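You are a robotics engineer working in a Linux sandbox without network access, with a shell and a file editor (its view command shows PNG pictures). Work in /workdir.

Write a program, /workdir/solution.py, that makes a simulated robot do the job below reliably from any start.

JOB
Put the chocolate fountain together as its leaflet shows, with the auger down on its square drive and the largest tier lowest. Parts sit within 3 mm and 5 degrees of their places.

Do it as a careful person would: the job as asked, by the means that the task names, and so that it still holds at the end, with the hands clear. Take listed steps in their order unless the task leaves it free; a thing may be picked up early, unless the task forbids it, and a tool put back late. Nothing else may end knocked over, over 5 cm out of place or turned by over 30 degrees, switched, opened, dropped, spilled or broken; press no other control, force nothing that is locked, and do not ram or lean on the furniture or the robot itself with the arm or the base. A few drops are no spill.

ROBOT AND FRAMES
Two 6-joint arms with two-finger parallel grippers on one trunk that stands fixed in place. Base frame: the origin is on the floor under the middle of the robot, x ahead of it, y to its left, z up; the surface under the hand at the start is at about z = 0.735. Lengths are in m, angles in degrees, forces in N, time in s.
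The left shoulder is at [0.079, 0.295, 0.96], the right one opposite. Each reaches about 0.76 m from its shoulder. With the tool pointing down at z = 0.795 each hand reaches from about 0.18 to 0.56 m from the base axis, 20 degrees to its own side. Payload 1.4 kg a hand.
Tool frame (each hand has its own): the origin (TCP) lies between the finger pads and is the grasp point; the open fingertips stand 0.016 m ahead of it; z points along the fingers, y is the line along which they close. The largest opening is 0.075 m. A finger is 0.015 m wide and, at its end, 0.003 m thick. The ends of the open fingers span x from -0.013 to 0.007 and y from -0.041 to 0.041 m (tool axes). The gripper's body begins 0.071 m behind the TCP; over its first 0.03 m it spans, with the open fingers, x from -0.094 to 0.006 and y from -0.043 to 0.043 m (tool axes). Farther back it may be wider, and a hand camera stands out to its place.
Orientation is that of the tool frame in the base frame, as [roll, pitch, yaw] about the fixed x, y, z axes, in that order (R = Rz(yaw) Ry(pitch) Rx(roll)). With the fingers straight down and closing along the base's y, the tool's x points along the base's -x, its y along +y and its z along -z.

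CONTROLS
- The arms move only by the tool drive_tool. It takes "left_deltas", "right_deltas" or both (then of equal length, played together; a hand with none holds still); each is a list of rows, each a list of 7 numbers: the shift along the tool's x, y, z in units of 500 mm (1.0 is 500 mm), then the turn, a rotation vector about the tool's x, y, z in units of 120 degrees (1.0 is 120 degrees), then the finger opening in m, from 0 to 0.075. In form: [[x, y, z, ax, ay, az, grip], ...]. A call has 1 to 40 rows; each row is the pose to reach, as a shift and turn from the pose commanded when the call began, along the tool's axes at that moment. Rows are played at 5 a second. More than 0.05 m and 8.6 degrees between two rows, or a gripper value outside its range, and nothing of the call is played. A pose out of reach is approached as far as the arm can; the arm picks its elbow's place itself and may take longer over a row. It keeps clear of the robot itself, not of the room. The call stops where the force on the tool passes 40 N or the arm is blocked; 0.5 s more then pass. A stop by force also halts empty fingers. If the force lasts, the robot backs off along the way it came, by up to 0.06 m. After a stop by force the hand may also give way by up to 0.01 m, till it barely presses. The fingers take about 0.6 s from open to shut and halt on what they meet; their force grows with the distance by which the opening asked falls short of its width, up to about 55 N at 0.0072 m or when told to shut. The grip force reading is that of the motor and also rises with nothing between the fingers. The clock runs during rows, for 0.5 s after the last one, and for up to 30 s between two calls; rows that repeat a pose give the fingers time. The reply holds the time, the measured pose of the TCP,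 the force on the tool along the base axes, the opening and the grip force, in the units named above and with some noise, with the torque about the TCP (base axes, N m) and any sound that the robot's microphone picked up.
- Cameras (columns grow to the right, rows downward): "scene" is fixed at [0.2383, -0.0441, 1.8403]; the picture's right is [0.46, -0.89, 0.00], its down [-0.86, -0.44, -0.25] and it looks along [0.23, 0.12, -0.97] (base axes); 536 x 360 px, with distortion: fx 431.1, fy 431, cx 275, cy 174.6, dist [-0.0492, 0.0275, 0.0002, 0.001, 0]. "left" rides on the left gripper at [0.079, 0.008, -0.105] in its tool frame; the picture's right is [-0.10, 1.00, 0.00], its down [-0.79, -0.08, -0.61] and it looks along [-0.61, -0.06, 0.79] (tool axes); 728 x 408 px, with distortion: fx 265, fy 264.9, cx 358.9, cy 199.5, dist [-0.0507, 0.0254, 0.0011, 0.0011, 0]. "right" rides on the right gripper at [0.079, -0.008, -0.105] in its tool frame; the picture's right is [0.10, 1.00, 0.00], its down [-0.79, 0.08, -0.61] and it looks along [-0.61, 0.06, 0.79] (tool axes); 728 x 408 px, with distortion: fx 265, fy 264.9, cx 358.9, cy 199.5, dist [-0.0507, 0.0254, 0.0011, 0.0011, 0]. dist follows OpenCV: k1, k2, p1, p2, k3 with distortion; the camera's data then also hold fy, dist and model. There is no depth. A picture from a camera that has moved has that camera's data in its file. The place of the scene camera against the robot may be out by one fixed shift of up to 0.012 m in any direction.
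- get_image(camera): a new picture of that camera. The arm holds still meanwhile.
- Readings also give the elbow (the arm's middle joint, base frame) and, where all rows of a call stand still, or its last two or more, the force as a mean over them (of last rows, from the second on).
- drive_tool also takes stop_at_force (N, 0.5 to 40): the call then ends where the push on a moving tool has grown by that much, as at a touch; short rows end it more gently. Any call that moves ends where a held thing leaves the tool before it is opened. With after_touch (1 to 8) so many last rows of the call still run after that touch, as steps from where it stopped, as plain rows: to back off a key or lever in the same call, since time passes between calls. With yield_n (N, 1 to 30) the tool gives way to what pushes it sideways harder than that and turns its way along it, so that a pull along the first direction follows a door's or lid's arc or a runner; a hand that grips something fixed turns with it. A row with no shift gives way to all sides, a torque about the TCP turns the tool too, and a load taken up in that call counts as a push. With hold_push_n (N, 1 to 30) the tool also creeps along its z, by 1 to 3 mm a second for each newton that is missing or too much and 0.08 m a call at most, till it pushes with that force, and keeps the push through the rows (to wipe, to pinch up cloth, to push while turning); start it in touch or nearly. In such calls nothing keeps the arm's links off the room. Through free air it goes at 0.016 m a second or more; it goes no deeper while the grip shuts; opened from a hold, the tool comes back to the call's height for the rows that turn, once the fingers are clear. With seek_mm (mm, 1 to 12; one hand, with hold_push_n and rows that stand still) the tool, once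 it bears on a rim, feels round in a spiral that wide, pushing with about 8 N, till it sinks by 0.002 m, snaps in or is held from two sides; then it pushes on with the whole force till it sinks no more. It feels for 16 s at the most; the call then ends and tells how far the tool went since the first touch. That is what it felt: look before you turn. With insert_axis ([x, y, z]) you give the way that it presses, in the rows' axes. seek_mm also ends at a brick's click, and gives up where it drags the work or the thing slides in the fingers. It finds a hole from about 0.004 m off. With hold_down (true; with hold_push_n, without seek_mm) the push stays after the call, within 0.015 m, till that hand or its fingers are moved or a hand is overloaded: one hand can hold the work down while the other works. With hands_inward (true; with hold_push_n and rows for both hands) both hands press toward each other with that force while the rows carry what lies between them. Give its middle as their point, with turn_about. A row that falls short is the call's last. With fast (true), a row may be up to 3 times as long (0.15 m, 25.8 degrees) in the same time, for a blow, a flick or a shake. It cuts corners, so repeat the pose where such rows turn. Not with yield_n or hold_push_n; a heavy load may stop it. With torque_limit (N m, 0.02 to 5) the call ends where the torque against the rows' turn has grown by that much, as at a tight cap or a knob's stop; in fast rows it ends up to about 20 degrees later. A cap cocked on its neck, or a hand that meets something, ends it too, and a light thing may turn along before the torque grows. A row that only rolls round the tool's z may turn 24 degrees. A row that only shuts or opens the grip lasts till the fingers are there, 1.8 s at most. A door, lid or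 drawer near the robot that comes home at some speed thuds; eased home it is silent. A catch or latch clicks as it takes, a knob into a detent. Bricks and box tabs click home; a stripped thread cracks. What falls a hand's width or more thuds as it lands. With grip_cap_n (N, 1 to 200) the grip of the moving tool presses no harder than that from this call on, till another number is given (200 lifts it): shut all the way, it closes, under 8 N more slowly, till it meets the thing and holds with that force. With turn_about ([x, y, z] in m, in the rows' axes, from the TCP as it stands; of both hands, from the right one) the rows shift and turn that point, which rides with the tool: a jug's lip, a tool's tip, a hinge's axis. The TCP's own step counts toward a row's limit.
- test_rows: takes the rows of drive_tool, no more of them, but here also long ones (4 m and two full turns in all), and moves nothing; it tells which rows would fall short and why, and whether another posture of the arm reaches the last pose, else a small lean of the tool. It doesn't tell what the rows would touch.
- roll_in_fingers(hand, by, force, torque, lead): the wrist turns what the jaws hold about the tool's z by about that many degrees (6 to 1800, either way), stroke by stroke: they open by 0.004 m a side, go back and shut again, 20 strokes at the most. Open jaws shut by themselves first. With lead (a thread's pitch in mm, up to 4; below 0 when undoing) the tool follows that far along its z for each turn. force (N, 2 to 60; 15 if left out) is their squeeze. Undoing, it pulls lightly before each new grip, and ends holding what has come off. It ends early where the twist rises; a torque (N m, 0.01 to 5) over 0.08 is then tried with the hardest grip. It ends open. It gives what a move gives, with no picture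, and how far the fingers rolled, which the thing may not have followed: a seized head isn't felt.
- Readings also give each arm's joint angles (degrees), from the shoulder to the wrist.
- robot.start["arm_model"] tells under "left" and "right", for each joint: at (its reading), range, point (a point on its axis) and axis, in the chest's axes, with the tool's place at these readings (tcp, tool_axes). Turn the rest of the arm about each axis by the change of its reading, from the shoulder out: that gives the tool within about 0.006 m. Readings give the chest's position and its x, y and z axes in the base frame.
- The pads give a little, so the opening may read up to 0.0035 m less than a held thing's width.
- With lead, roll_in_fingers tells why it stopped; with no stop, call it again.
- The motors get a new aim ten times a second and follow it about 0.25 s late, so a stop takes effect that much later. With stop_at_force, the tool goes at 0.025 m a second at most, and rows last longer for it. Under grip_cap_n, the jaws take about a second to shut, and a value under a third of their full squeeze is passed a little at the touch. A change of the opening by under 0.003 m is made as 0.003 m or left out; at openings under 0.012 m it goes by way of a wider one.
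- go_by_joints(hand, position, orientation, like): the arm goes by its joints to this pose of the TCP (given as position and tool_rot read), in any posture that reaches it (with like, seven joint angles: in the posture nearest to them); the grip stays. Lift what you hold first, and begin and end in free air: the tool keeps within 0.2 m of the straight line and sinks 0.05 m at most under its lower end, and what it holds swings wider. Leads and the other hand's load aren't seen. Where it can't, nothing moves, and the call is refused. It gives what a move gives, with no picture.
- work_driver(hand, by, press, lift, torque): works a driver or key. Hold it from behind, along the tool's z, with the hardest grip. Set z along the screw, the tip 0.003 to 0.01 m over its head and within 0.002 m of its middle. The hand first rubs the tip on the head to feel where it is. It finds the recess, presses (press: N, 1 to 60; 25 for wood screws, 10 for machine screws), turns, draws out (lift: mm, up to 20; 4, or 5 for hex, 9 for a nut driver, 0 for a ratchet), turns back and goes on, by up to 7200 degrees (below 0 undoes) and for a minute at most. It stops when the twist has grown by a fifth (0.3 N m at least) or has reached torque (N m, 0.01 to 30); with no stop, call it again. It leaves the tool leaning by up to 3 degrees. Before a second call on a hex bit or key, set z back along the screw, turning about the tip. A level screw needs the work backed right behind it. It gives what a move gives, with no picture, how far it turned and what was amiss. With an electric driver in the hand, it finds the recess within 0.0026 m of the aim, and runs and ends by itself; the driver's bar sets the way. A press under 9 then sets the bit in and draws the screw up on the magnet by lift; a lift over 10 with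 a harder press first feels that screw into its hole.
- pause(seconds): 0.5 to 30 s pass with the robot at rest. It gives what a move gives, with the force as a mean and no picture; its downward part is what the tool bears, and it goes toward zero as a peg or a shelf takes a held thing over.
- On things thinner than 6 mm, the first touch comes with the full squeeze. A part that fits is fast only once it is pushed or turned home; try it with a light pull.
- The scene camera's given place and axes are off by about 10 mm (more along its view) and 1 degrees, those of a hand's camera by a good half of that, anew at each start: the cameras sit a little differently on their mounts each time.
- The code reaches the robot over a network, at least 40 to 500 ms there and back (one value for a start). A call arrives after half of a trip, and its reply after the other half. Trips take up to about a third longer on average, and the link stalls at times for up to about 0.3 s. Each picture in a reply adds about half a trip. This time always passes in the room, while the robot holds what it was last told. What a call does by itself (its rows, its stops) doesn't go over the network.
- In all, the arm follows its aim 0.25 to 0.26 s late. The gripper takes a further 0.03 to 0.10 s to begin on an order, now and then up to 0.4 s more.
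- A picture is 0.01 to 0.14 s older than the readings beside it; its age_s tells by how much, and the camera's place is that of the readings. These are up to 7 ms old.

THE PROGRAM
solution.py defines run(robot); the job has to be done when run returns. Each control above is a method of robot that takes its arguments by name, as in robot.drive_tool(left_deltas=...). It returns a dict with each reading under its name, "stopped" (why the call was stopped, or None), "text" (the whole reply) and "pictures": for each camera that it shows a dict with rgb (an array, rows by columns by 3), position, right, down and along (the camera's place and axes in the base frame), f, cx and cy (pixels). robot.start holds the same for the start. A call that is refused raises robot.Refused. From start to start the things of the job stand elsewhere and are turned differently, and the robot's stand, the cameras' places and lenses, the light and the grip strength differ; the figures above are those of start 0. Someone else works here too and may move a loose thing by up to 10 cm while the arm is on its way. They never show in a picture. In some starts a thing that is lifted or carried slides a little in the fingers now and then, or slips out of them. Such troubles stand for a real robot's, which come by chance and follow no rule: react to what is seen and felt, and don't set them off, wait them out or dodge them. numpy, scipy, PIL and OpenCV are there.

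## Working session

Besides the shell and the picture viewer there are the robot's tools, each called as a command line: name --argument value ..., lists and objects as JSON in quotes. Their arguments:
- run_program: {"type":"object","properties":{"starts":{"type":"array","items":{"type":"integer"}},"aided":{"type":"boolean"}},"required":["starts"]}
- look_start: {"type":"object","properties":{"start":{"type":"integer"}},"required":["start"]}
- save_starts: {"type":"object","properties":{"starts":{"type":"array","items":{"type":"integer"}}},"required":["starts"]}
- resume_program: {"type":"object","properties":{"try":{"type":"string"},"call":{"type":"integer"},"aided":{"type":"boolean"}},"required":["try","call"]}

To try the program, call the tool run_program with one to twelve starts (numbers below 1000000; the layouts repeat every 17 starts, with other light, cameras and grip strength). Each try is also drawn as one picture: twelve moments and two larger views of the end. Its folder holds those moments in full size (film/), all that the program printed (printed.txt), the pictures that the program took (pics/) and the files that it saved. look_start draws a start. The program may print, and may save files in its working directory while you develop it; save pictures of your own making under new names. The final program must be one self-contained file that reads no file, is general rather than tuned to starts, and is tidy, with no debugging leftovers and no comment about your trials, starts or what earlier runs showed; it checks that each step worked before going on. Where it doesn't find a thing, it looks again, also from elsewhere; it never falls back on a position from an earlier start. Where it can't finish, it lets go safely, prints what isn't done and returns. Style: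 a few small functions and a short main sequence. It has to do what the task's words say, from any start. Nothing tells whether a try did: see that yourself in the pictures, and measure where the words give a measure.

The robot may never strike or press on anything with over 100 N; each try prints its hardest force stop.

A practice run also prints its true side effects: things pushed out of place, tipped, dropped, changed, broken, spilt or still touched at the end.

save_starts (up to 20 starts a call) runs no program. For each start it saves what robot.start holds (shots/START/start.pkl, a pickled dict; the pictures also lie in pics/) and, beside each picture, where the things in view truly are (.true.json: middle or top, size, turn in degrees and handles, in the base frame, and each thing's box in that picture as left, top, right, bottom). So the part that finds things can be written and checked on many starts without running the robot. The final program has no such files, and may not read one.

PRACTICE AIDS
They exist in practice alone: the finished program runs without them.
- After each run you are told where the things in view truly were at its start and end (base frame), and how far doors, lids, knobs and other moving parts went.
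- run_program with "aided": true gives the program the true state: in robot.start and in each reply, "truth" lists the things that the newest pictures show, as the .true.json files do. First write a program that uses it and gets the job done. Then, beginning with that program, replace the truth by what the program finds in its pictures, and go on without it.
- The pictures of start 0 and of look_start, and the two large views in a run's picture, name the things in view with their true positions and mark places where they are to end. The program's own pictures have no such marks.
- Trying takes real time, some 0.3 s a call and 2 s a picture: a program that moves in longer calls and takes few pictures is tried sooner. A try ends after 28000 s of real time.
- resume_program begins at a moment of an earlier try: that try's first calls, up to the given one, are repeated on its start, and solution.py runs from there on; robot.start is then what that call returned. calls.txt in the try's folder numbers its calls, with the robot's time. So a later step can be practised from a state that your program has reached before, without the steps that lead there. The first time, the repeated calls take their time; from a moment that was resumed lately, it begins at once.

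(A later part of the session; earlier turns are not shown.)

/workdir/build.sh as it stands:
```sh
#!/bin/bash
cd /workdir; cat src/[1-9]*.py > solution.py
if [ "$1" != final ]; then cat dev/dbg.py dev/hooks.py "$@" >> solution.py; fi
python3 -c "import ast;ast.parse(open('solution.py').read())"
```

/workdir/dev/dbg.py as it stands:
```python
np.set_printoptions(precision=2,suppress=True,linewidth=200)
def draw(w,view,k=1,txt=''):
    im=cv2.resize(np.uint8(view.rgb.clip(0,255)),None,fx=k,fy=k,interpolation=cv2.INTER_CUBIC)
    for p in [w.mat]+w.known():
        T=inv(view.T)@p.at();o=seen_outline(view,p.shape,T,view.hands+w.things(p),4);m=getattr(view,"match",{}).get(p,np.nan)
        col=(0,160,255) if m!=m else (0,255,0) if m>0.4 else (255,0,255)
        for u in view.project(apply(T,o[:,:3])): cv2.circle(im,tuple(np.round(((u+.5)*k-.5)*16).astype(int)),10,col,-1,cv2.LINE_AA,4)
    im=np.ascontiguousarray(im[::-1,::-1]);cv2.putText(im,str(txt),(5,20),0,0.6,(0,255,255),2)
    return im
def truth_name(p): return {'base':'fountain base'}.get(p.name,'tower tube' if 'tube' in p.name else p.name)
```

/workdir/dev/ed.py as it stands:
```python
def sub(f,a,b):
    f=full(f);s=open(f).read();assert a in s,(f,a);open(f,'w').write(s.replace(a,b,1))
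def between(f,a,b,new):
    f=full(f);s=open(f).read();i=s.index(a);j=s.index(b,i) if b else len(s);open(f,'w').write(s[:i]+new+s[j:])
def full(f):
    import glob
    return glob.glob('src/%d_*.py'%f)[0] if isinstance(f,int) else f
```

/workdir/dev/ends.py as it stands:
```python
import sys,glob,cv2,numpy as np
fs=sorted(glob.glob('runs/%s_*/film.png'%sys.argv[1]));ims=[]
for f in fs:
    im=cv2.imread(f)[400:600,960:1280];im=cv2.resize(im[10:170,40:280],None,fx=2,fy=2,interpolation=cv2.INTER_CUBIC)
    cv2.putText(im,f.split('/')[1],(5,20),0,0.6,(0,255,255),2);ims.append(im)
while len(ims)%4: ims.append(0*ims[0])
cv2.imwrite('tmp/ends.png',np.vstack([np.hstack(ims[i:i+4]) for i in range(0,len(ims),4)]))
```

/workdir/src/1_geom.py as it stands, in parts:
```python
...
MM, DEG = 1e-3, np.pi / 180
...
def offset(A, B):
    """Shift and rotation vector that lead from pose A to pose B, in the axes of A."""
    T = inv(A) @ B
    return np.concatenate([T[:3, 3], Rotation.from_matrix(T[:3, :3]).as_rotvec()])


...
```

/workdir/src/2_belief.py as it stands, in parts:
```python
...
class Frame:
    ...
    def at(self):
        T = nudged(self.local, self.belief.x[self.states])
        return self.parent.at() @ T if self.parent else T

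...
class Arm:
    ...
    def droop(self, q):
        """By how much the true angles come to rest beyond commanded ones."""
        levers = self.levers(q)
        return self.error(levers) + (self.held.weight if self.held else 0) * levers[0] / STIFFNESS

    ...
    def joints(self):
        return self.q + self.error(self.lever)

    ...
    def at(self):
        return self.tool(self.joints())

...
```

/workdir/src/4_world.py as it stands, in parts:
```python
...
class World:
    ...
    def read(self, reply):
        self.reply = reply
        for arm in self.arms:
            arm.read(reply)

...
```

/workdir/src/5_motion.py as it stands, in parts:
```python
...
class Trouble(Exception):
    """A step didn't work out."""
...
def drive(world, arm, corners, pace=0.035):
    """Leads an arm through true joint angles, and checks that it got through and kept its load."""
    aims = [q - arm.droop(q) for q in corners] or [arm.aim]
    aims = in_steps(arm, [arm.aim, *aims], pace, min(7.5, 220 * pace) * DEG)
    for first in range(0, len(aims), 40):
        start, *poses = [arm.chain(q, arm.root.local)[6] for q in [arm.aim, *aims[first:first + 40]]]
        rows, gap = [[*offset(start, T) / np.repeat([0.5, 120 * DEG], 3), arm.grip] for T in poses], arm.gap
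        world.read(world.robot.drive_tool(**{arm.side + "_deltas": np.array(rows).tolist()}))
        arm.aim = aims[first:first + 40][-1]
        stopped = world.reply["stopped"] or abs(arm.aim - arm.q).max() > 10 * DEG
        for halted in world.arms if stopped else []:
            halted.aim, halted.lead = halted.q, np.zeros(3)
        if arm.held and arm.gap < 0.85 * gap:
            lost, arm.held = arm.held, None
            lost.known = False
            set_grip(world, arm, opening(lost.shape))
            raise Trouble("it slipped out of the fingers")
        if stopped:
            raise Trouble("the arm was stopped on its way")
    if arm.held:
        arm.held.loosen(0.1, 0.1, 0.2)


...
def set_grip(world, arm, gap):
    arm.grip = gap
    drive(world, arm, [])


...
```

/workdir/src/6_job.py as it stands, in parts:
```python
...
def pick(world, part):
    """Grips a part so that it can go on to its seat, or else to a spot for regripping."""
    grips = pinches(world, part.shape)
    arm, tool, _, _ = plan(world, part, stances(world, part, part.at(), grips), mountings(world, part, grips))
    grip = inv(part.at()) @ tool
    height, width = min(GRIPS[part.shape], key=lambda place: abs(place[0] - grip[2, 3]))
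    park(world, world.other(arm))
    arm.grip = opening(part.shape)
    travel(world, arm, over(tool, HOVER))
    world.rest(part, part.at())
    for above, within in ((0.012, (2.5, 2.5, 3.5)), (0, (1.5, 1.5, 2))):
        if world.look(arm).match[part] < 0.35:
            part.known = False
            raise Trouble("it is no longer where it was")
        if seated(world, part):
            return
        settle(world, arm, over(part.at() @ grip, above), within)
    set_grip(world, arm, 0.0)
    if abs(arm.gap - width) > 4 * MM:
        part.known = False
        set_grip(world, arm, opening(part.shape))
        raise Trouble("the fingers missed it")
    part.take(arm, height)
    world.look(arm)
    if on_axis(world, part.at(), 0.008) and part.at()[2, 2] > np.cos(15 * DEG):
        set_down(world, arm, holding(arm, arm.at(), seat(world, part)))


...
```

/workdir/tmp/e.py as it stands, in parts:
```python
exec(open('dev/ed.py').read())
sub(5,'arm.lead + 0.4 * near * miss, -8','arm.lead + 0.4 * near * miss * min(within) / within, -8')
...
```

```bash
cd /workdir && python3 - <<'E'
exec(open('dev/ed.py').read())
sub(5,'''        for halted in world.arms if stopped else []:
''','''        if "out of reach" in world.reply["text"]:
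            arm.aim = arm.joints() - arm.droop(arm.joints())
        for halted in world.arms if stopped else []:
''')
sub(6,'''    set_grip(world, arm, 0.0)
''','''    if norm(offset(arm.at(), part.at() @ grip)[:3]) > 6 * MM:
        arm.aim = arm.q
        raise Trouble("the hand didn't get to it")
    set_grip(world, arm, 0.0)
''')
E
./build.sh && rm -rf bak/src043 && cp -r src bak/src043
```

```text
(no output)
```

run_program --starts '[1029]' --aided true

```text
start 1029: the program ran to its end; ended at 890 s after 412 calls; force stops 0; side effects: none; picture: runs/043_start1029/film.png
truly, at the start (base frame, m): fountain base middle [0.381, -0.086, 0.787], turned -90.0 degrees; tower tube middle [0.232, 0.277, 0.777], turned -124.0 degrees; basin middle [0.425, 0.276, 0.763], turned -116.0 degrees; tower tube middle [0.197, 0.092, 0.777], turned -146.0 degrees; auger middle [0.412, 0.039, 0.833], turned -90.0 degrees; medium tier middle [0.27, -0.255, 0.763], turned -90.0 degrees; large tier middle [0.4, -0.361, 0.763], turned -90.0 degrees; tower tube middle [0.234, 0.02, 0.777], turned 146.0 degrees; crown middle [0.44, -0.208, 0.759], turned -84.0 degrees; small tier middle [0.272, -0.4, 0.763], turned -99.0 degrees; fountain board middle [0.321, -0.085, 0.753], turned -90.0 degrees; fountain leaflet middle [0.636, -0.107, 0.868], turned -84.0 degrees
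truly, at the end (base frame, m): fountain base middle [0.381, -0.086, 0.787], turned -90.0 degrees; tower tube middle [0.381, -0.087, 0.949], turned 162.0 degrees; basin middle [0.381, -0.086, 0.813], turned -176.0 degrees; tower tube middle [0.381, -0.087, 0.899], turned 96.0 degrees; medium tier middle [0.381, -0.087, 0.903], turned -122.0 degrees; large tier middle [0.382, -0.087, 0.853], turned -109.0 degrees; crown middle [0.381, -0.086, 0.981], turned -115.0 degrees; small tier middle [0.382, -0.086, 0.953], turned 39.0 degrees
The fountain is complete.
```

```bash
cd /workdir && grep -n -A3 "NOTE\|PRINT" runs/043_start1029/log.txt | cut -c1-260; grep "drive r" runs/043_start1029/log.txt | sed -n 7,14p | cut -c1-120
```

```text
43:  drive r t98/120 [ 245 -176  935] e [ 11.8 -11.8  10.9] L [0. 0. 0.] F [2 0 1] g74.9/0  T[382 -82 852]/1  NOTE right hand out of reach, approached as far as the arm can: row 10 (row 10: the arm would meet the robot's body; short by 0.019 m and 3.0 degrees)
44-    look 14 l c35 base:84 basi:76 medi:98 mat:96 d [ 0.3  0.3 -1.2] basin@[ 0.5  4.1 39.4] t[ 0.7 -0.8] dh[ 0.  -0.   0.  -0.1 -0.1]
45-    look 15 r c36 base:81 basi:62 lowe:87 midd:81 crow:54 mat:95 d [-0.3 -1.4 -0.7] basin@[ 0.7  3.8 39.4] t[ 0.6 -0.8] dh[ 0.1  0.  -0.   0.   0. ]
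46-DESCEND left     c36 rt124
--
522:PRINT The fountain is complete.
  drive r t73/90 [ 299 -440 1059] e [-1.4  0.4 -0.8] L [0. 0. 0.] F [-2  2 -2] g74.9/0   
  drive r t98/120 [ 245 -176  935] e [ 11.8 -11.8  10.9] L [0. 0. 0.] F [2 0 1] g74.9/0  T[382 -82 852]/1  NOTE right ha
  drive r t153/200 [ 297 -439 1059] e [-2.7  1.4 -0.7] L [0. 0. 0.] F [-1  0 -1] g74.9/0   
  drive r t172/218 [399  38 980] e [-1.7 -1.9  2.3] L [0. 0. 0.] F [-1 -1 -1] g32.7/0   
  drive r t175/221 [399  39 932] e [-0.6 -1.1  3. ] L [0. 0. 0.] F [0 1 0] g32.7/0   
  drive r t178/225 [400  39 919] e [-0.3 -1.   1.9] L [0. 0. 0.] F [0 0 0] g32.7/0   
  drive r t181/227 [401  39 918] e [ 0.8 -0.6  0.4] L [ 0.1  0.4 -0.6] F [ 0  0 -1] g32.7/0   
  drive r t182/228 [401  39 917] e  L [ 0.1  0.4 -0.6] F [-1  0  0] g8.7/55   
```

```bash
cd /workdir && ./build.sh final && cp solution.py bak/final044.py && awk 'length>120' solution.py | wc -l && wc -l solution.py && grep -n "truth\|pickle\|open(\|DBG\|log(" solution.py; python3 -m pyflakes solution.py 2>/dev/null; ls runs | sed 's/.*start//' | sort -n | uniq | tr '\n' ' '
```

```text
0
1512 solution.py
397:# Colours as ranges of warmth, log(r / b), of tint, log(r b / g g), of brightness and, at need, of log(r / g).
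422:        r, g, b = np.log(self.rgb + 4).transpose(2, 0, 1)
482:    wood = pixels[well_lit & (abs(np.diff(np.log(pixels / usual))) < leeway).all(1)]
0 2 3 4 5 8 10 11 13 16 20 23 26 33 36 37 39 40 41 44 48 50 51 52 55 59 60 62 63 64 66 67 68 69 70 74 75 77 80 83 85 86 87 90 91 93 96 100 101 102 103 104 105 106 107 108 109 110 111 112 113 114 115 116 117 118 119 120 121 122 123 124 125 126 127 128 129 130 131 132 133 134 135 136 137 138 139 140 141 142 143 144 145 146 147 148 149 150 151 152 153 154 155 156 157 158 159 160 161 162 163 164 165 166 167 168 169 170 171 172 173 174 179 180 185 186 187 188 189 190 191 192 193 194 195 196 197 198 199 200 201 202 203 204 207 208 214 217 218 219 220 1000 1006 1011 1019 1021 1029 1037 1048 1097 1098 1104 
```

run_program --starts '[221,222,223,224,225,226,227,228,229,230,231,232]'

```text
start 221: the program ran to its end; ended at 820 s after 414 calls; force stops 0; side effects: none; picture: runs/044_start221/film.png
truly, at the start (base frame, m): fountain base middle [0.53, 0.081, 0.787], turned -91.0 degrees; tower tube middle [0.489, 0.283, 0.777], turned -163.0 degrees; basin middle [0.571, 0.432, 0.763], turned 11.0 degrees; tower tube middle [0.564, 0.289, 0.777], turned 94.0 degrees; auger middle [0.562, 0.205, 0.833], turned -91.0 degrees; medium tier middle [0.363, 0.029, 0.763], turned 93.0 degrees; large tier middle [0.563, -0.281, 0.763], turned 157.0 degrees; tower tube middle [0.416, 0.204, 0.777], turned -156.0 degrees; crown middle [0.399, -0.199, 0.759], turned -15.0 degrees; small tier middle [0.374, -0.295, 0.763], turned 19.0 degrees; fountain board middle [0.47, 0.082, 0.753], turned -91.0 degrees
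truly, at the end (base frame, m): fountain base middle [0.53, 0.081, 0.787], turned -91.0 degrees; tower tube middle [0.53, 0.081, 0.899], turned 170.0 degrees; basin middle [0.529, 0.081, 0.813], turned -74.0 degrees; auger middle [0.53, 0.081, 0.895], turned -91.0 degrees; medium tier middle [0.53, 0.08, 0.903], turned 118.0 degrees; large tier middle [0.529, 0.081, 0.853], turned 161.0 degrees; tower tube middle [0.531, 0.08, 0.949], turned -158.0 degrees; crown middle [0.531, 0.08, 0.981], turned 38.0 degrees; small tier middle [0.53, 0.08, 0.953], turned 24.0 degrees
The fountain is complete.

start 222: the program ran to its end; ended at 881 s after 398 calls; force stops 0; side effects: none; picture: runs/044_start222/film.png
truly, at the start (base frame, m): fountain base middle [0.433, 0.007, 0.787], turned -89.0 degrees; tower tube middle [0.257, 0.284, 0.777], turned 150.0 degrees; basin middle [0.433, 0.378, 0.763], turned -82.0 degrees; tower tube middle [0.296, 0.148, 0.777], turned 5.0 degrees; auger middle [0.462, 0.132, 0.833], turned -89.0 degrees; medium tier middle [0.307, -0.147, 0.763], turned -21.0 degrees; large tier middle [0.535, -0.308, 0.763], turned 70.0 degrees; tower tube middle [0.45, 0.239, 0.777], turned 173.0 degrees; crown middle [0.437, -0.134, 0.759], turned 166.0 degrees; small tier middle [0.391, -0.29, 0.763], turned -104.0 degrees; fountain board middle [0.373, 0.006, 0.753], turned -89.0 degrees
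truly, at the end (base frame, m): fountain base middle [0.433, 0.007, 0.787], turned -89.0 degrees; tower tube middle [0.434, 0.007, 0.899], turned -174.0 degrees; basin middle [0.433, 0.007, 0.813], turned -152.0 degrees; auger middle [0.433, 0.007, 0.895], turned -89.0 degrees; medium tier middle [0.434, 0.007, 0.903], turned -71.0 degrees; large tier middle [0.433, 0.007, 0.853], turned 77.0 degrees; tower tube middle [0.434, 0.007, 0.949], turned 146.0 degrees; crown middle [0.434, 0.006, 0.981], turned -180.0 degrees; small tier middle [0.433, 0.006, 0.953], turned -65.0 degrees
The fountain is complete.

start 223: the program ran to its end; ended at 1007 s after 424 calls; force stops 0; side effects: none; picture: runs/044_start223/film.png
truly, at the start (base frame, m): fountain base middle [0.386, 0.03, 0.787], turned -90.0 degrees; tower tube middle [0.222, 0.17, 0.777], turned 77.0 degrees; basin middle [0.387, 0.305, 0.763], turned -90.0 degrees; tower tube middle [0.193, 0.051, 0.777], turned -19.0 degrees; auger middle [0.416, 0.155, 0.833], turned -90.0 degrees; medium tier middle [0.289, -0.156, 0.763], turned -91.0 degrees; large tier middle [0.399, -0.308, 0.763], turned -18.0 degrees; tower tube middle [0.34, 0.146, 0.777], turned 142.0 degrees; crown middle [0.39, -0.163, 0.759], turned -15.0 degrees; small tier middle [0.259, -0.27, 0.763], turned -90.0 degrees; fountain board middle [0.326, 0.03, 0.753], turned -90.0 degrees; fountain leaflet middle [0.622, 0.017, 0.868], turned -85.0 degrees
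truly, at the end (base frame, m): fountain base middle [0.386, 0.03, 0.787], turned -90.0 degrees; tower tube middle [0.386, 0.031, 0.899], turned 138.0 degrees; basin middle [0.386, 0.03, 0.813], turned -130.0 degrees; medium tier middle [0.386, 0.032, 0.903], turned -128.0 degrees; large tier middle [0.385, 0.03, 0.853], turned -11.0 degrees; tower tube middle [0.386, 0.032, 0.949], turned 153.0 degrees; crown middle [0.386, 0.032, 0.981], turned 19.0 degrees; small tier middle [0.386, 0.032, 0.953], turned -116.0 degrees
The fountain is complete.

start 224: the program ran to its end; ended at 870 s after 414 calls; force stops 0; side effects: none; picture: runs/044_start224/film.png
truly, at the start (base frame, m): fountain base middle [0.385, 0.025, 0.787], turned -90.0 degrees; tower tube middle [0.428, 0.211, 0.777], turned -169.0 degrees; basin middle [0.435, 0.369, 0.763], turned 135.0 degrees; tower tube middle [0.261, 0.471, 0.755], turned -12.0 degrees; auger middle [0.415, 0.15, 0.833], turned -90.0 degrees; medium tier middle [0.275, -0.145, 0.763], turned -90.0 degrees; large tier middle [0.435, -0.274, 0.763], turned 89.0 degrees; tower tube middle [0.347, 0.144, 0.777], turned 56.0 degrees; crown middle [0.255, 0.032, 0.759], turned -128.0 degrees; small tier middle [0.253, -0.295, 0.763], turned -54.0 degrees; fountain board middle [0.325, 0.025, 0.753], turned -90.0 degrees; fountain leaflet middle [0.641, -0.033, 0.868], turned -83.0 degrees
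truly, at the end (base frame, m): fountain base middle [0.385, 0.025, 0.787], turned -90.0 degrees; tower tube middle [0.384, 0.025, 0.949], turned 180.0 degrees; basin middle [0.385, 0.025, 0.813], turned 66.0 degrees; tower tube middle [0.384, 0.025, 0.899], turned -132.0 degrees; auger middle [0.385, 0.025, 0.895], turned -90.0 degrees; medium tier middle [0.384, 0.024, 0.903], turned -139.0 degrees; large tier middle [0.385, 0.025, 0.853], turned 104.0 degrees; crown middle [0.385, 0.025, 0.981], turned -88.0 degrees; small tier middle [0.384, 0.025, 0.953], turned -11.0 degrees
crown: it slipped out of the fingers
The fountain is complete.

start 225: the program ran to its end; ended at 1008 s after 418 calls; force stops 0; side effects: none; picture: runs/044_start225/film.png
truly, at the start (base frame, m): fountain base middle [0.358, 0.018, 0.787], turned 176.0 degrees; tower tube middle [0.234, 0.336, 0.777], turned -16.0 degrees; basin middle [0.372, 0.354, 0.763], turned -79.0 degrees; tower tube middle [0.413, 0.193, 0.777], turned -22.0 degrees; auger middle [0.409, 0.131, 0.833], turned -90.0 degrees; medium tier middle [0.267, -0.163, 0.763], turned -90.0 degrees; large tier middle [0.396, -0.269, 0.763], turned -90.0 degrees; tower tube middle [0.192, 0.199, 0.777], turned -157.0 degrees; crown middle [0.393, -0.145, 0.759], turned 95.0 degrees; small tier middle [0.254, -0.354, 0.763], turned -157.0 degrees; fountain board middle [0.318, 0.006, 0.753], turned -90.0 degrees; fountain leaflet middle [0.642, -0.083, 0.868], turned -103.0 degrees
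truly, at the end (base frame, m): fountain base middle [0.358, 0.018, 0.787], turned 176.0 degrees; basin middle [0.358, 0.018, 0.813], turned 171.0 degrees; tower tube middle [0.359, 0.018, 0.949], turned -26.0 degrees; medium tier middle [0.358, 0.018, 0.903], turned -125.0 degrees; large tier middle [0.358, 0.018, 0.853], turned -94.0 degrees; tower tube middle [0.358, 0.018, 0.899], turned 52.0 degrees; crown middle [0.359, 0.018, 0.981], turned 132.0 degrees; small tier middle [0.359, 0.018, 0.953], turned -11.0 degrees
The fountain is complete.

start 226: the program ran to its end; ended at 852 s after 427 calls; force stops 0; side effects: none; picture: runs/044_start226/film.png
truly, at the start (base frame, m): fountain base middle [0.435, -0.125, 0.787], turned -90.0 degrees; tower tube middle [0.308, 0.016, 0.777], turned 119.0 degrees; basin middle [0.446, 0.183, 0.763], turned -7.0 degrees; tower tube middle [0.261, -0.093, 0.777], turned -40.0 degrees; auger middle [0.465, 0.0, 0.833], turned -90.0 degrees; medium tier middle [0.325, -0.295, 0.763], turned -90.0 degrees; large tier middle [0.528, -0.467, 0.76], turned 77.0 degrees; tower tube middle [0.238, 0.046, 0.777], turned 92.0 degrees; crown middle [0.28, -0.179, 0.759], turned 55.0 degrees; small tier middle [0.31, -0.425, 0.763], turned -90.0 degrees; fountain board middle [0.375, -0.125, 0.753], turned -90.0 degrees; fountain leaflet middle [0.679, -0.087, 0.868], turned -87.0 degrees
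truly, at the end (base frame, m): fountain base middle [0.435, -0.125, 0.787], turned -90.0 degrees; tower tube middle [0.435, -0.125, 0.949], turned 142.0 degrees; basin middle [0.435, -0.125, 0.813], turned -47.0 degrees; tower tube middle [0.435, -0.125, 0.899], turned -107.0 degrees; medium tier middle [0.435, -0.125, 0.903], turned -137.0 degrees; large tier middle [0.436, -0.124, 0.853], turned 135.0 degrees; crown middle [0.436, -0.125, 0.981], turned -23.0 degrees; small tier middle [0.435, -0.126, 0.953], turned 22.0 degrees
upper tube: it is no longer where it was
The fountain is complete.

start 227: the program ran to its end; ended at 868 s after 426 calls; force stops 0; side effects: none; picture: runs/044_start227/film.png
truly, at the start (base frame, m): fountain base middle [0.406, 0.012, 0.787], turned -170.0 degrees; tower tube middle [0.381, 0.342, 0.777], turned -11.0 degrees; basin middle [0.535, 0.25, 0.763], turned -90.0 degrees; tower tube middle [0.39, 0.212, 0.777], turned -90.0 degrees; auger middle [0.565, 0.1, 0.833], turned -90.0 degrees; medium tier middle [0.411, -0.183, 0.763], turned 162.0 degrees; large tier middle [0.558, -0.363, 0.763], turned -147.0 degrees; tower tube middle [0.36, 0.135, 0.777], turned -73.0 degrees; crown middle [0.539, -0.137, 0.759], turned 170.0 degrees; small tier middle [0.41, -0.325, 0.763], turned -90.0 degrees; fountain board middle [0.475, -0.025, 0.753], turned -90.0 degrees
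truly, at the end (base frame, m): fountain base middle [0.406, 0.012, 0.787], turned -170.0 degrees; tower tube middle [0.406, 0.012, 0.899], turned -92.0 degrees; basin middle [0.406, 0.012, 0.813], turned -140.0 degrees; tower tube middle [0.406, 0.013, 0.949], turned -124.0 degrees; medium tier middle [0.406, 0.013, 0.903], turned -170.0 degrees; large tier middle [0.406, 0.011, 0.853], turned -136.0 degrees; crown middle [0.406, 0.013, 0.981], turned -162.0 degrees; small tier middle [0.406, 0.013, 0.953], turned -42.0 degrees
The fountain is complete.

start 228: the program ran to its end; ended at 709 s after 383 calls; force stops 0; side effects: none; picture: runs/044_start228/film.png
truly, at the start (base frame, m): fountain base middle [0.385, 0.025, 0.787], turned -90.0 degrees; tower tube middle [0.263, 0.027, 0.777], turned -159.0 degrees; basin middle [0.385, 0.3, 0.763], turned -90.0 degrees; tower tube middle [0.226, 0.097, 0.777], turned 78.0 degrees; auger middle [0.415, 0.15, 0.833], turned -90.0 degrees; medium tier middle [0.275, -0.145, 0.763], turned -90.0 degrees; large tier middle [0.403, -0.267, 0.763], turned -90.0 degrees; tower tube middle [0.234, 0.381, 0.777], turned 31.0 degrees; crown middle [0.391, -0.12, 0.759], turned 23.0 degrees; small tier middle [0.26, -0.323, 0.763], turned 130.0 degrees; fountain board middle [0.325, 0.025, 0.753], turned -90.0 degrees; fountain leaflet middle [0.645, 0.09, 0.868], turned -89.0 degrees
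truly, at the end (base frame, m): fountain base middle [0.385, 0.025, 0.787], turned -90.0 degrees; basin middle [0.385, 0.025, 0.813], turned -130.0 degrees; tower tube middle [0.385, 0.025, 0.899], turned 150.0 degrees; medium tier middle [0.385, 0.025, 0.903], turned -136.0 degrees; large tier middle [0.385, 0.024, 0.853], turned -80.0 degrees; tower tube middle [0.384, 0.025, 0.949], turned -115.0 degrees; crown middle [0.385, 0.025, 0.981], turned 40.0 degrees; small tier middle [0.384, 0.025, 0.953], turned -105.0 degrees
The fountain is complete.

start 229: the program ran to its end; ended at 806 s after 411 calls; force stops 0; side effects: none; picture: runs/044_start229/film.png
truly, at the start (base frame, m): fountain base middle [0.535, 0.025, 0.787], turned -90.0 degrees; tower tube middle [0.367, 0.263, 0.777], turned -46.0 degrees; basin middle [0.533, 0.352, 0.763], turned -88.0 degrees; tower tube middle [0.457, 0.184, 0.777], turned -72.0 degrees; auger middle [0.565, 0.15, 0.833], turned -90.0 degrees; medium tier middle [0.393, -0.093, 0.763], turned -88.0 degrees; large tier middle [0.618, -0.305, 0.763], turned -169.0 degrees; tower tube middle [0.373, 0.348, 0.777], turned 178.0 degrees; crown middle [0.518, -0.108, 0.759], turned -166.0 degrees; small tier middle [0.434, -0.303, 0.763], turned -14.0 degrees; fountain board middle [0.475, 0.025, 0.753], turned -90.0 degrees
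truly, at the end (base frame, m): fountain base middle [0.535, 0.025, 0.787], turned -90.0 degrees; basin middle [0.535, 0.024, 0.813], turned -168.0 degrees; tower tube middle [0.535, 0.025, 0.899], turned -84.0 degrees; auger middle [0.535, 0.025, 0.895], turned -90.0 degrees; medium tier middle [0.535, 0.026, 0.903], turned -55.0 degrees; large tier middle [0.535, 0.025, 0.853], turned -160.0 degrees; tower tube middle [0.535, 0.025, 0.949], turned 75.0 degrees; crown middle [0.535, 0.026, 0.981], turned -158.0 degrees; small tier middle [0.535, 0.025, 0.953], turned 24.0 degrees
The fountain is complete.

start 230: the program ran to its end; ended at 780 s after 396 calls; force stops 0; side effects: none; picture: runs/044_start230/film.png
truly, at the start (base frame, m): fountain base middle [0.381, -0.086, 0.787], turned -90.0 degrees; tower tube middle [0.232, 0.277, 0.777], turned -124.0 degrees; basin middle [0.425, 0.276, 0.763], turned -116.0 degrees; tower tube middle [0.197, 0.092, 0.777], turned -146.0 degrees; auger middle [0.412, 0.039, 0.833], turned -90.0 degrees; medium tier middle [0.27, -0.255, 0.763], turned -90.0 degrees; large tier middle [0.4, -0.361, 0.763], turned -90.0 degrees; tower tube middle [0.234, 0.02, 0.777], turned 146.0 degrees; crown middle [0.44, -0.208, 0.759], turned -84.0 degrees; small tier middle [0.272, -0.4, 0.763], turned -99.0 degrees; fountain board middle [0.321, -0.085, 0.753], turned -90.0 degrees; fountain leaflet middle [0.636, -0.107, 0.868], turned -84.0 degrees
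truly, at the end (base frame, m): fountain base middle [0.381, -0.086, 0.787], turned -90.0 degrees; tower tube middle [0.381, -0.085, 0.949], turned 167.0 degrees; basin middle [0.382, -0.085, 0.813], turned 170.0 degrees; tower tube middle [0.381, -0.086, 0.899], turned 91.0 degrees; medium tier middle [0.381, -0.086, 0.903], turned -129.0 degrees; large tier middle [0.381, -0.086, 0.853], turned -113.0 degrees; crown middle [0.381, -0.085, 0.981], turned -123.0 degrees; small tier middle [0.381, -0.086, 0.953], turned 36.0 degrees
The fountain is complete.

start 231: the program ran to its end; ended at 816 s after 420 calls; force stops 0; side effects: none; picture: runs/044_start231/film.png
truly, at the start (base frame, m): fountain base middle [0.483, -0.025, 0.787], turned -89.0 degrees; tower tube middle [0.272, 0.401, 0.756], turned -172.0 degrees; basin middle [0.435, 0.295, 0.763], turned 74.0 degrees; tower tube middle [0.338, 0.081, 0.777], turned -89.0 degrees; auger middle [0.512, 0.1, 0.833], turned -89.0 degrees; medium tier middle [0.375, -0.196, 0.763], turned -89.0 degrees; large tier middle [0.502, -0.362, 0.763], turned 128.0 degrees; tower tube middle [0.438, 0.101, 0.777], turned -149.0 degrees; crown middle [0.296, -0.002, 0.759], turned -74.0 degrees; small tier middle [0.536, -0.17, 0.763], turned 141.0 degrees; fountain board middle [0.423, -0.026, 0.753], turned -89.0 degrees
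truly, at the end (base frame, m): fountain base middle [0.483, -0.025, 0.787], turned -89.0 degrees; tower tube middle [0.484, -0.024, 0.949], turned 120.0 degrees; basin middle [0.483, -0.025, 0.813], turned 14.0 degrees; auger middle [0.483, -0.025, 0.895], turned -90.0 degrees; medium tier middle [0.483, -0.025, 0.903], turned -64.0 degrees; large tier middle [0.484, -0.024, 0.853], turned 134.0 degrees; tower tube middle [0.484, -0.025, 0.899], turned -154.0 degrees; crown middle [0.484, -0.024, 0.981], turned -123.0 degrees; small tier middle [0.484, -0.024, 0.953], turned 150.0 degrees
The fountain is complete.

start 232: the program ran to its end; ended at 876 s after 397 calls; force stops 0; side effects: none; picture: runs/044_start232/film.png
truly, at the start (base frame, m): fountain base middle [0.435, 0.025, 0.787], turned -90.0 degrees; tower tube middle [0.365, 0.244, 0.777], turned -118.0 degrees; basin middle [0.415, 0.415, 0.761], turned -5.0 degrees; tower tube middle [0.281, 0.098, 0.777], turned 112.0 degrees; auger middle [0.465, 0.15, 0.833], turned -90.0 degrees; medium tier middle [0.476, -0.279, 0.763], turned 103.0 degrees; large tier middle [0.328, -0.333, 0.763], turned 169.0 degrees; tower tube middle [0.289, 0.279, 0.777], turned 84.0 degrees; crown middle [0.411, -0.119, 0.759], turned 14.0 degrees; small tier middle [0.265, -0.033, 0.763], turned -164.0 degrees; fountain board middle [0.375, 0.025, 0.753], turned -90.0 degrees; fountain leaflet middle [0.673, 0.019, 0.868], turned -92.0 degrees
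truly, at the end (base frame, m): fountain base middle [0.435, 0.025, 0.787], turned -90.0 degrees; tower tube middle [0.435, 0.025, 0.899], turned -124.0 degrees; basin middle [0.434, 0.025, 0.813], turned -84.0 degrees; medium tier middle [0.435, 0.026, 0.903], turned 153.0 degrees; large tier middle [0.435, 0.026, 0.853], turned 154.0 degrees; tower tube middle [0.434, 0.026, 0.949], turned 115.0 degrees; crown middle [0.434, 0.026, 0.981], turned 38.0 degrees; small tier middle [0.434, 0.026, 0.953], turned -111.0 degrees
The fountain is complete.
```

```bash
cd /workdir && cat dev/tips.py; python3 dev/ends.py 044; python3 dev/tips.py 044 221,0.53,0.081 222,0.433,0.007 223,0.386,0.03 224,0.385,0.025 225,0.358,0.018 226,0.435,-0.125 227,0.406,0.012 228,0.385,0.025 229,0.535,0.025 230,0.381,-0.086 231,0.483,-0.025 232,0.435,0.025
```

```text
import sys,glob,cv2,json,numpy as np
rows=[]
for a in sys.argv[2:]:
    s,x,y=a.split(',');d='runs/%s_start%s'%(sys.argv[1],s);row=[]
    for f in sorted(glob.glob(d+'/pics/*.png'))[-17:-9]:
        im=cv2.imread(f);c=json.load(open(f[:-4]+'.json'));p=np.array([float(x),float(y),0.975])-c['position']
        z=p@c['along'];u=(c['cx']+c['f']*(p@c['right'])/z,c['cy']+c['f']*(p@c['down'])/z)
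        if z<0.05 or not(0<u[0]<728 and 0<u[1]<408): continue
        n=int(0.1*c['f']/z);t=cv2.resize(cv2.getRectSubPix(im,(n,n),u),(240,240),interpolation=cv2.INTER_CUBIC)[::-1,::-1].copy()
        cv2.putText(t,s+' '+f.split('/')[-1],(5,20),0,0.5,(0,255,255),1);row.append(t)
    row=(row+[np.zeros((240,240,3),np.uint8)]*4)[:4];rows.append(np.hstack(row))
cv2.imwrite('tmp/tips.png',np.vstack(rows))
```

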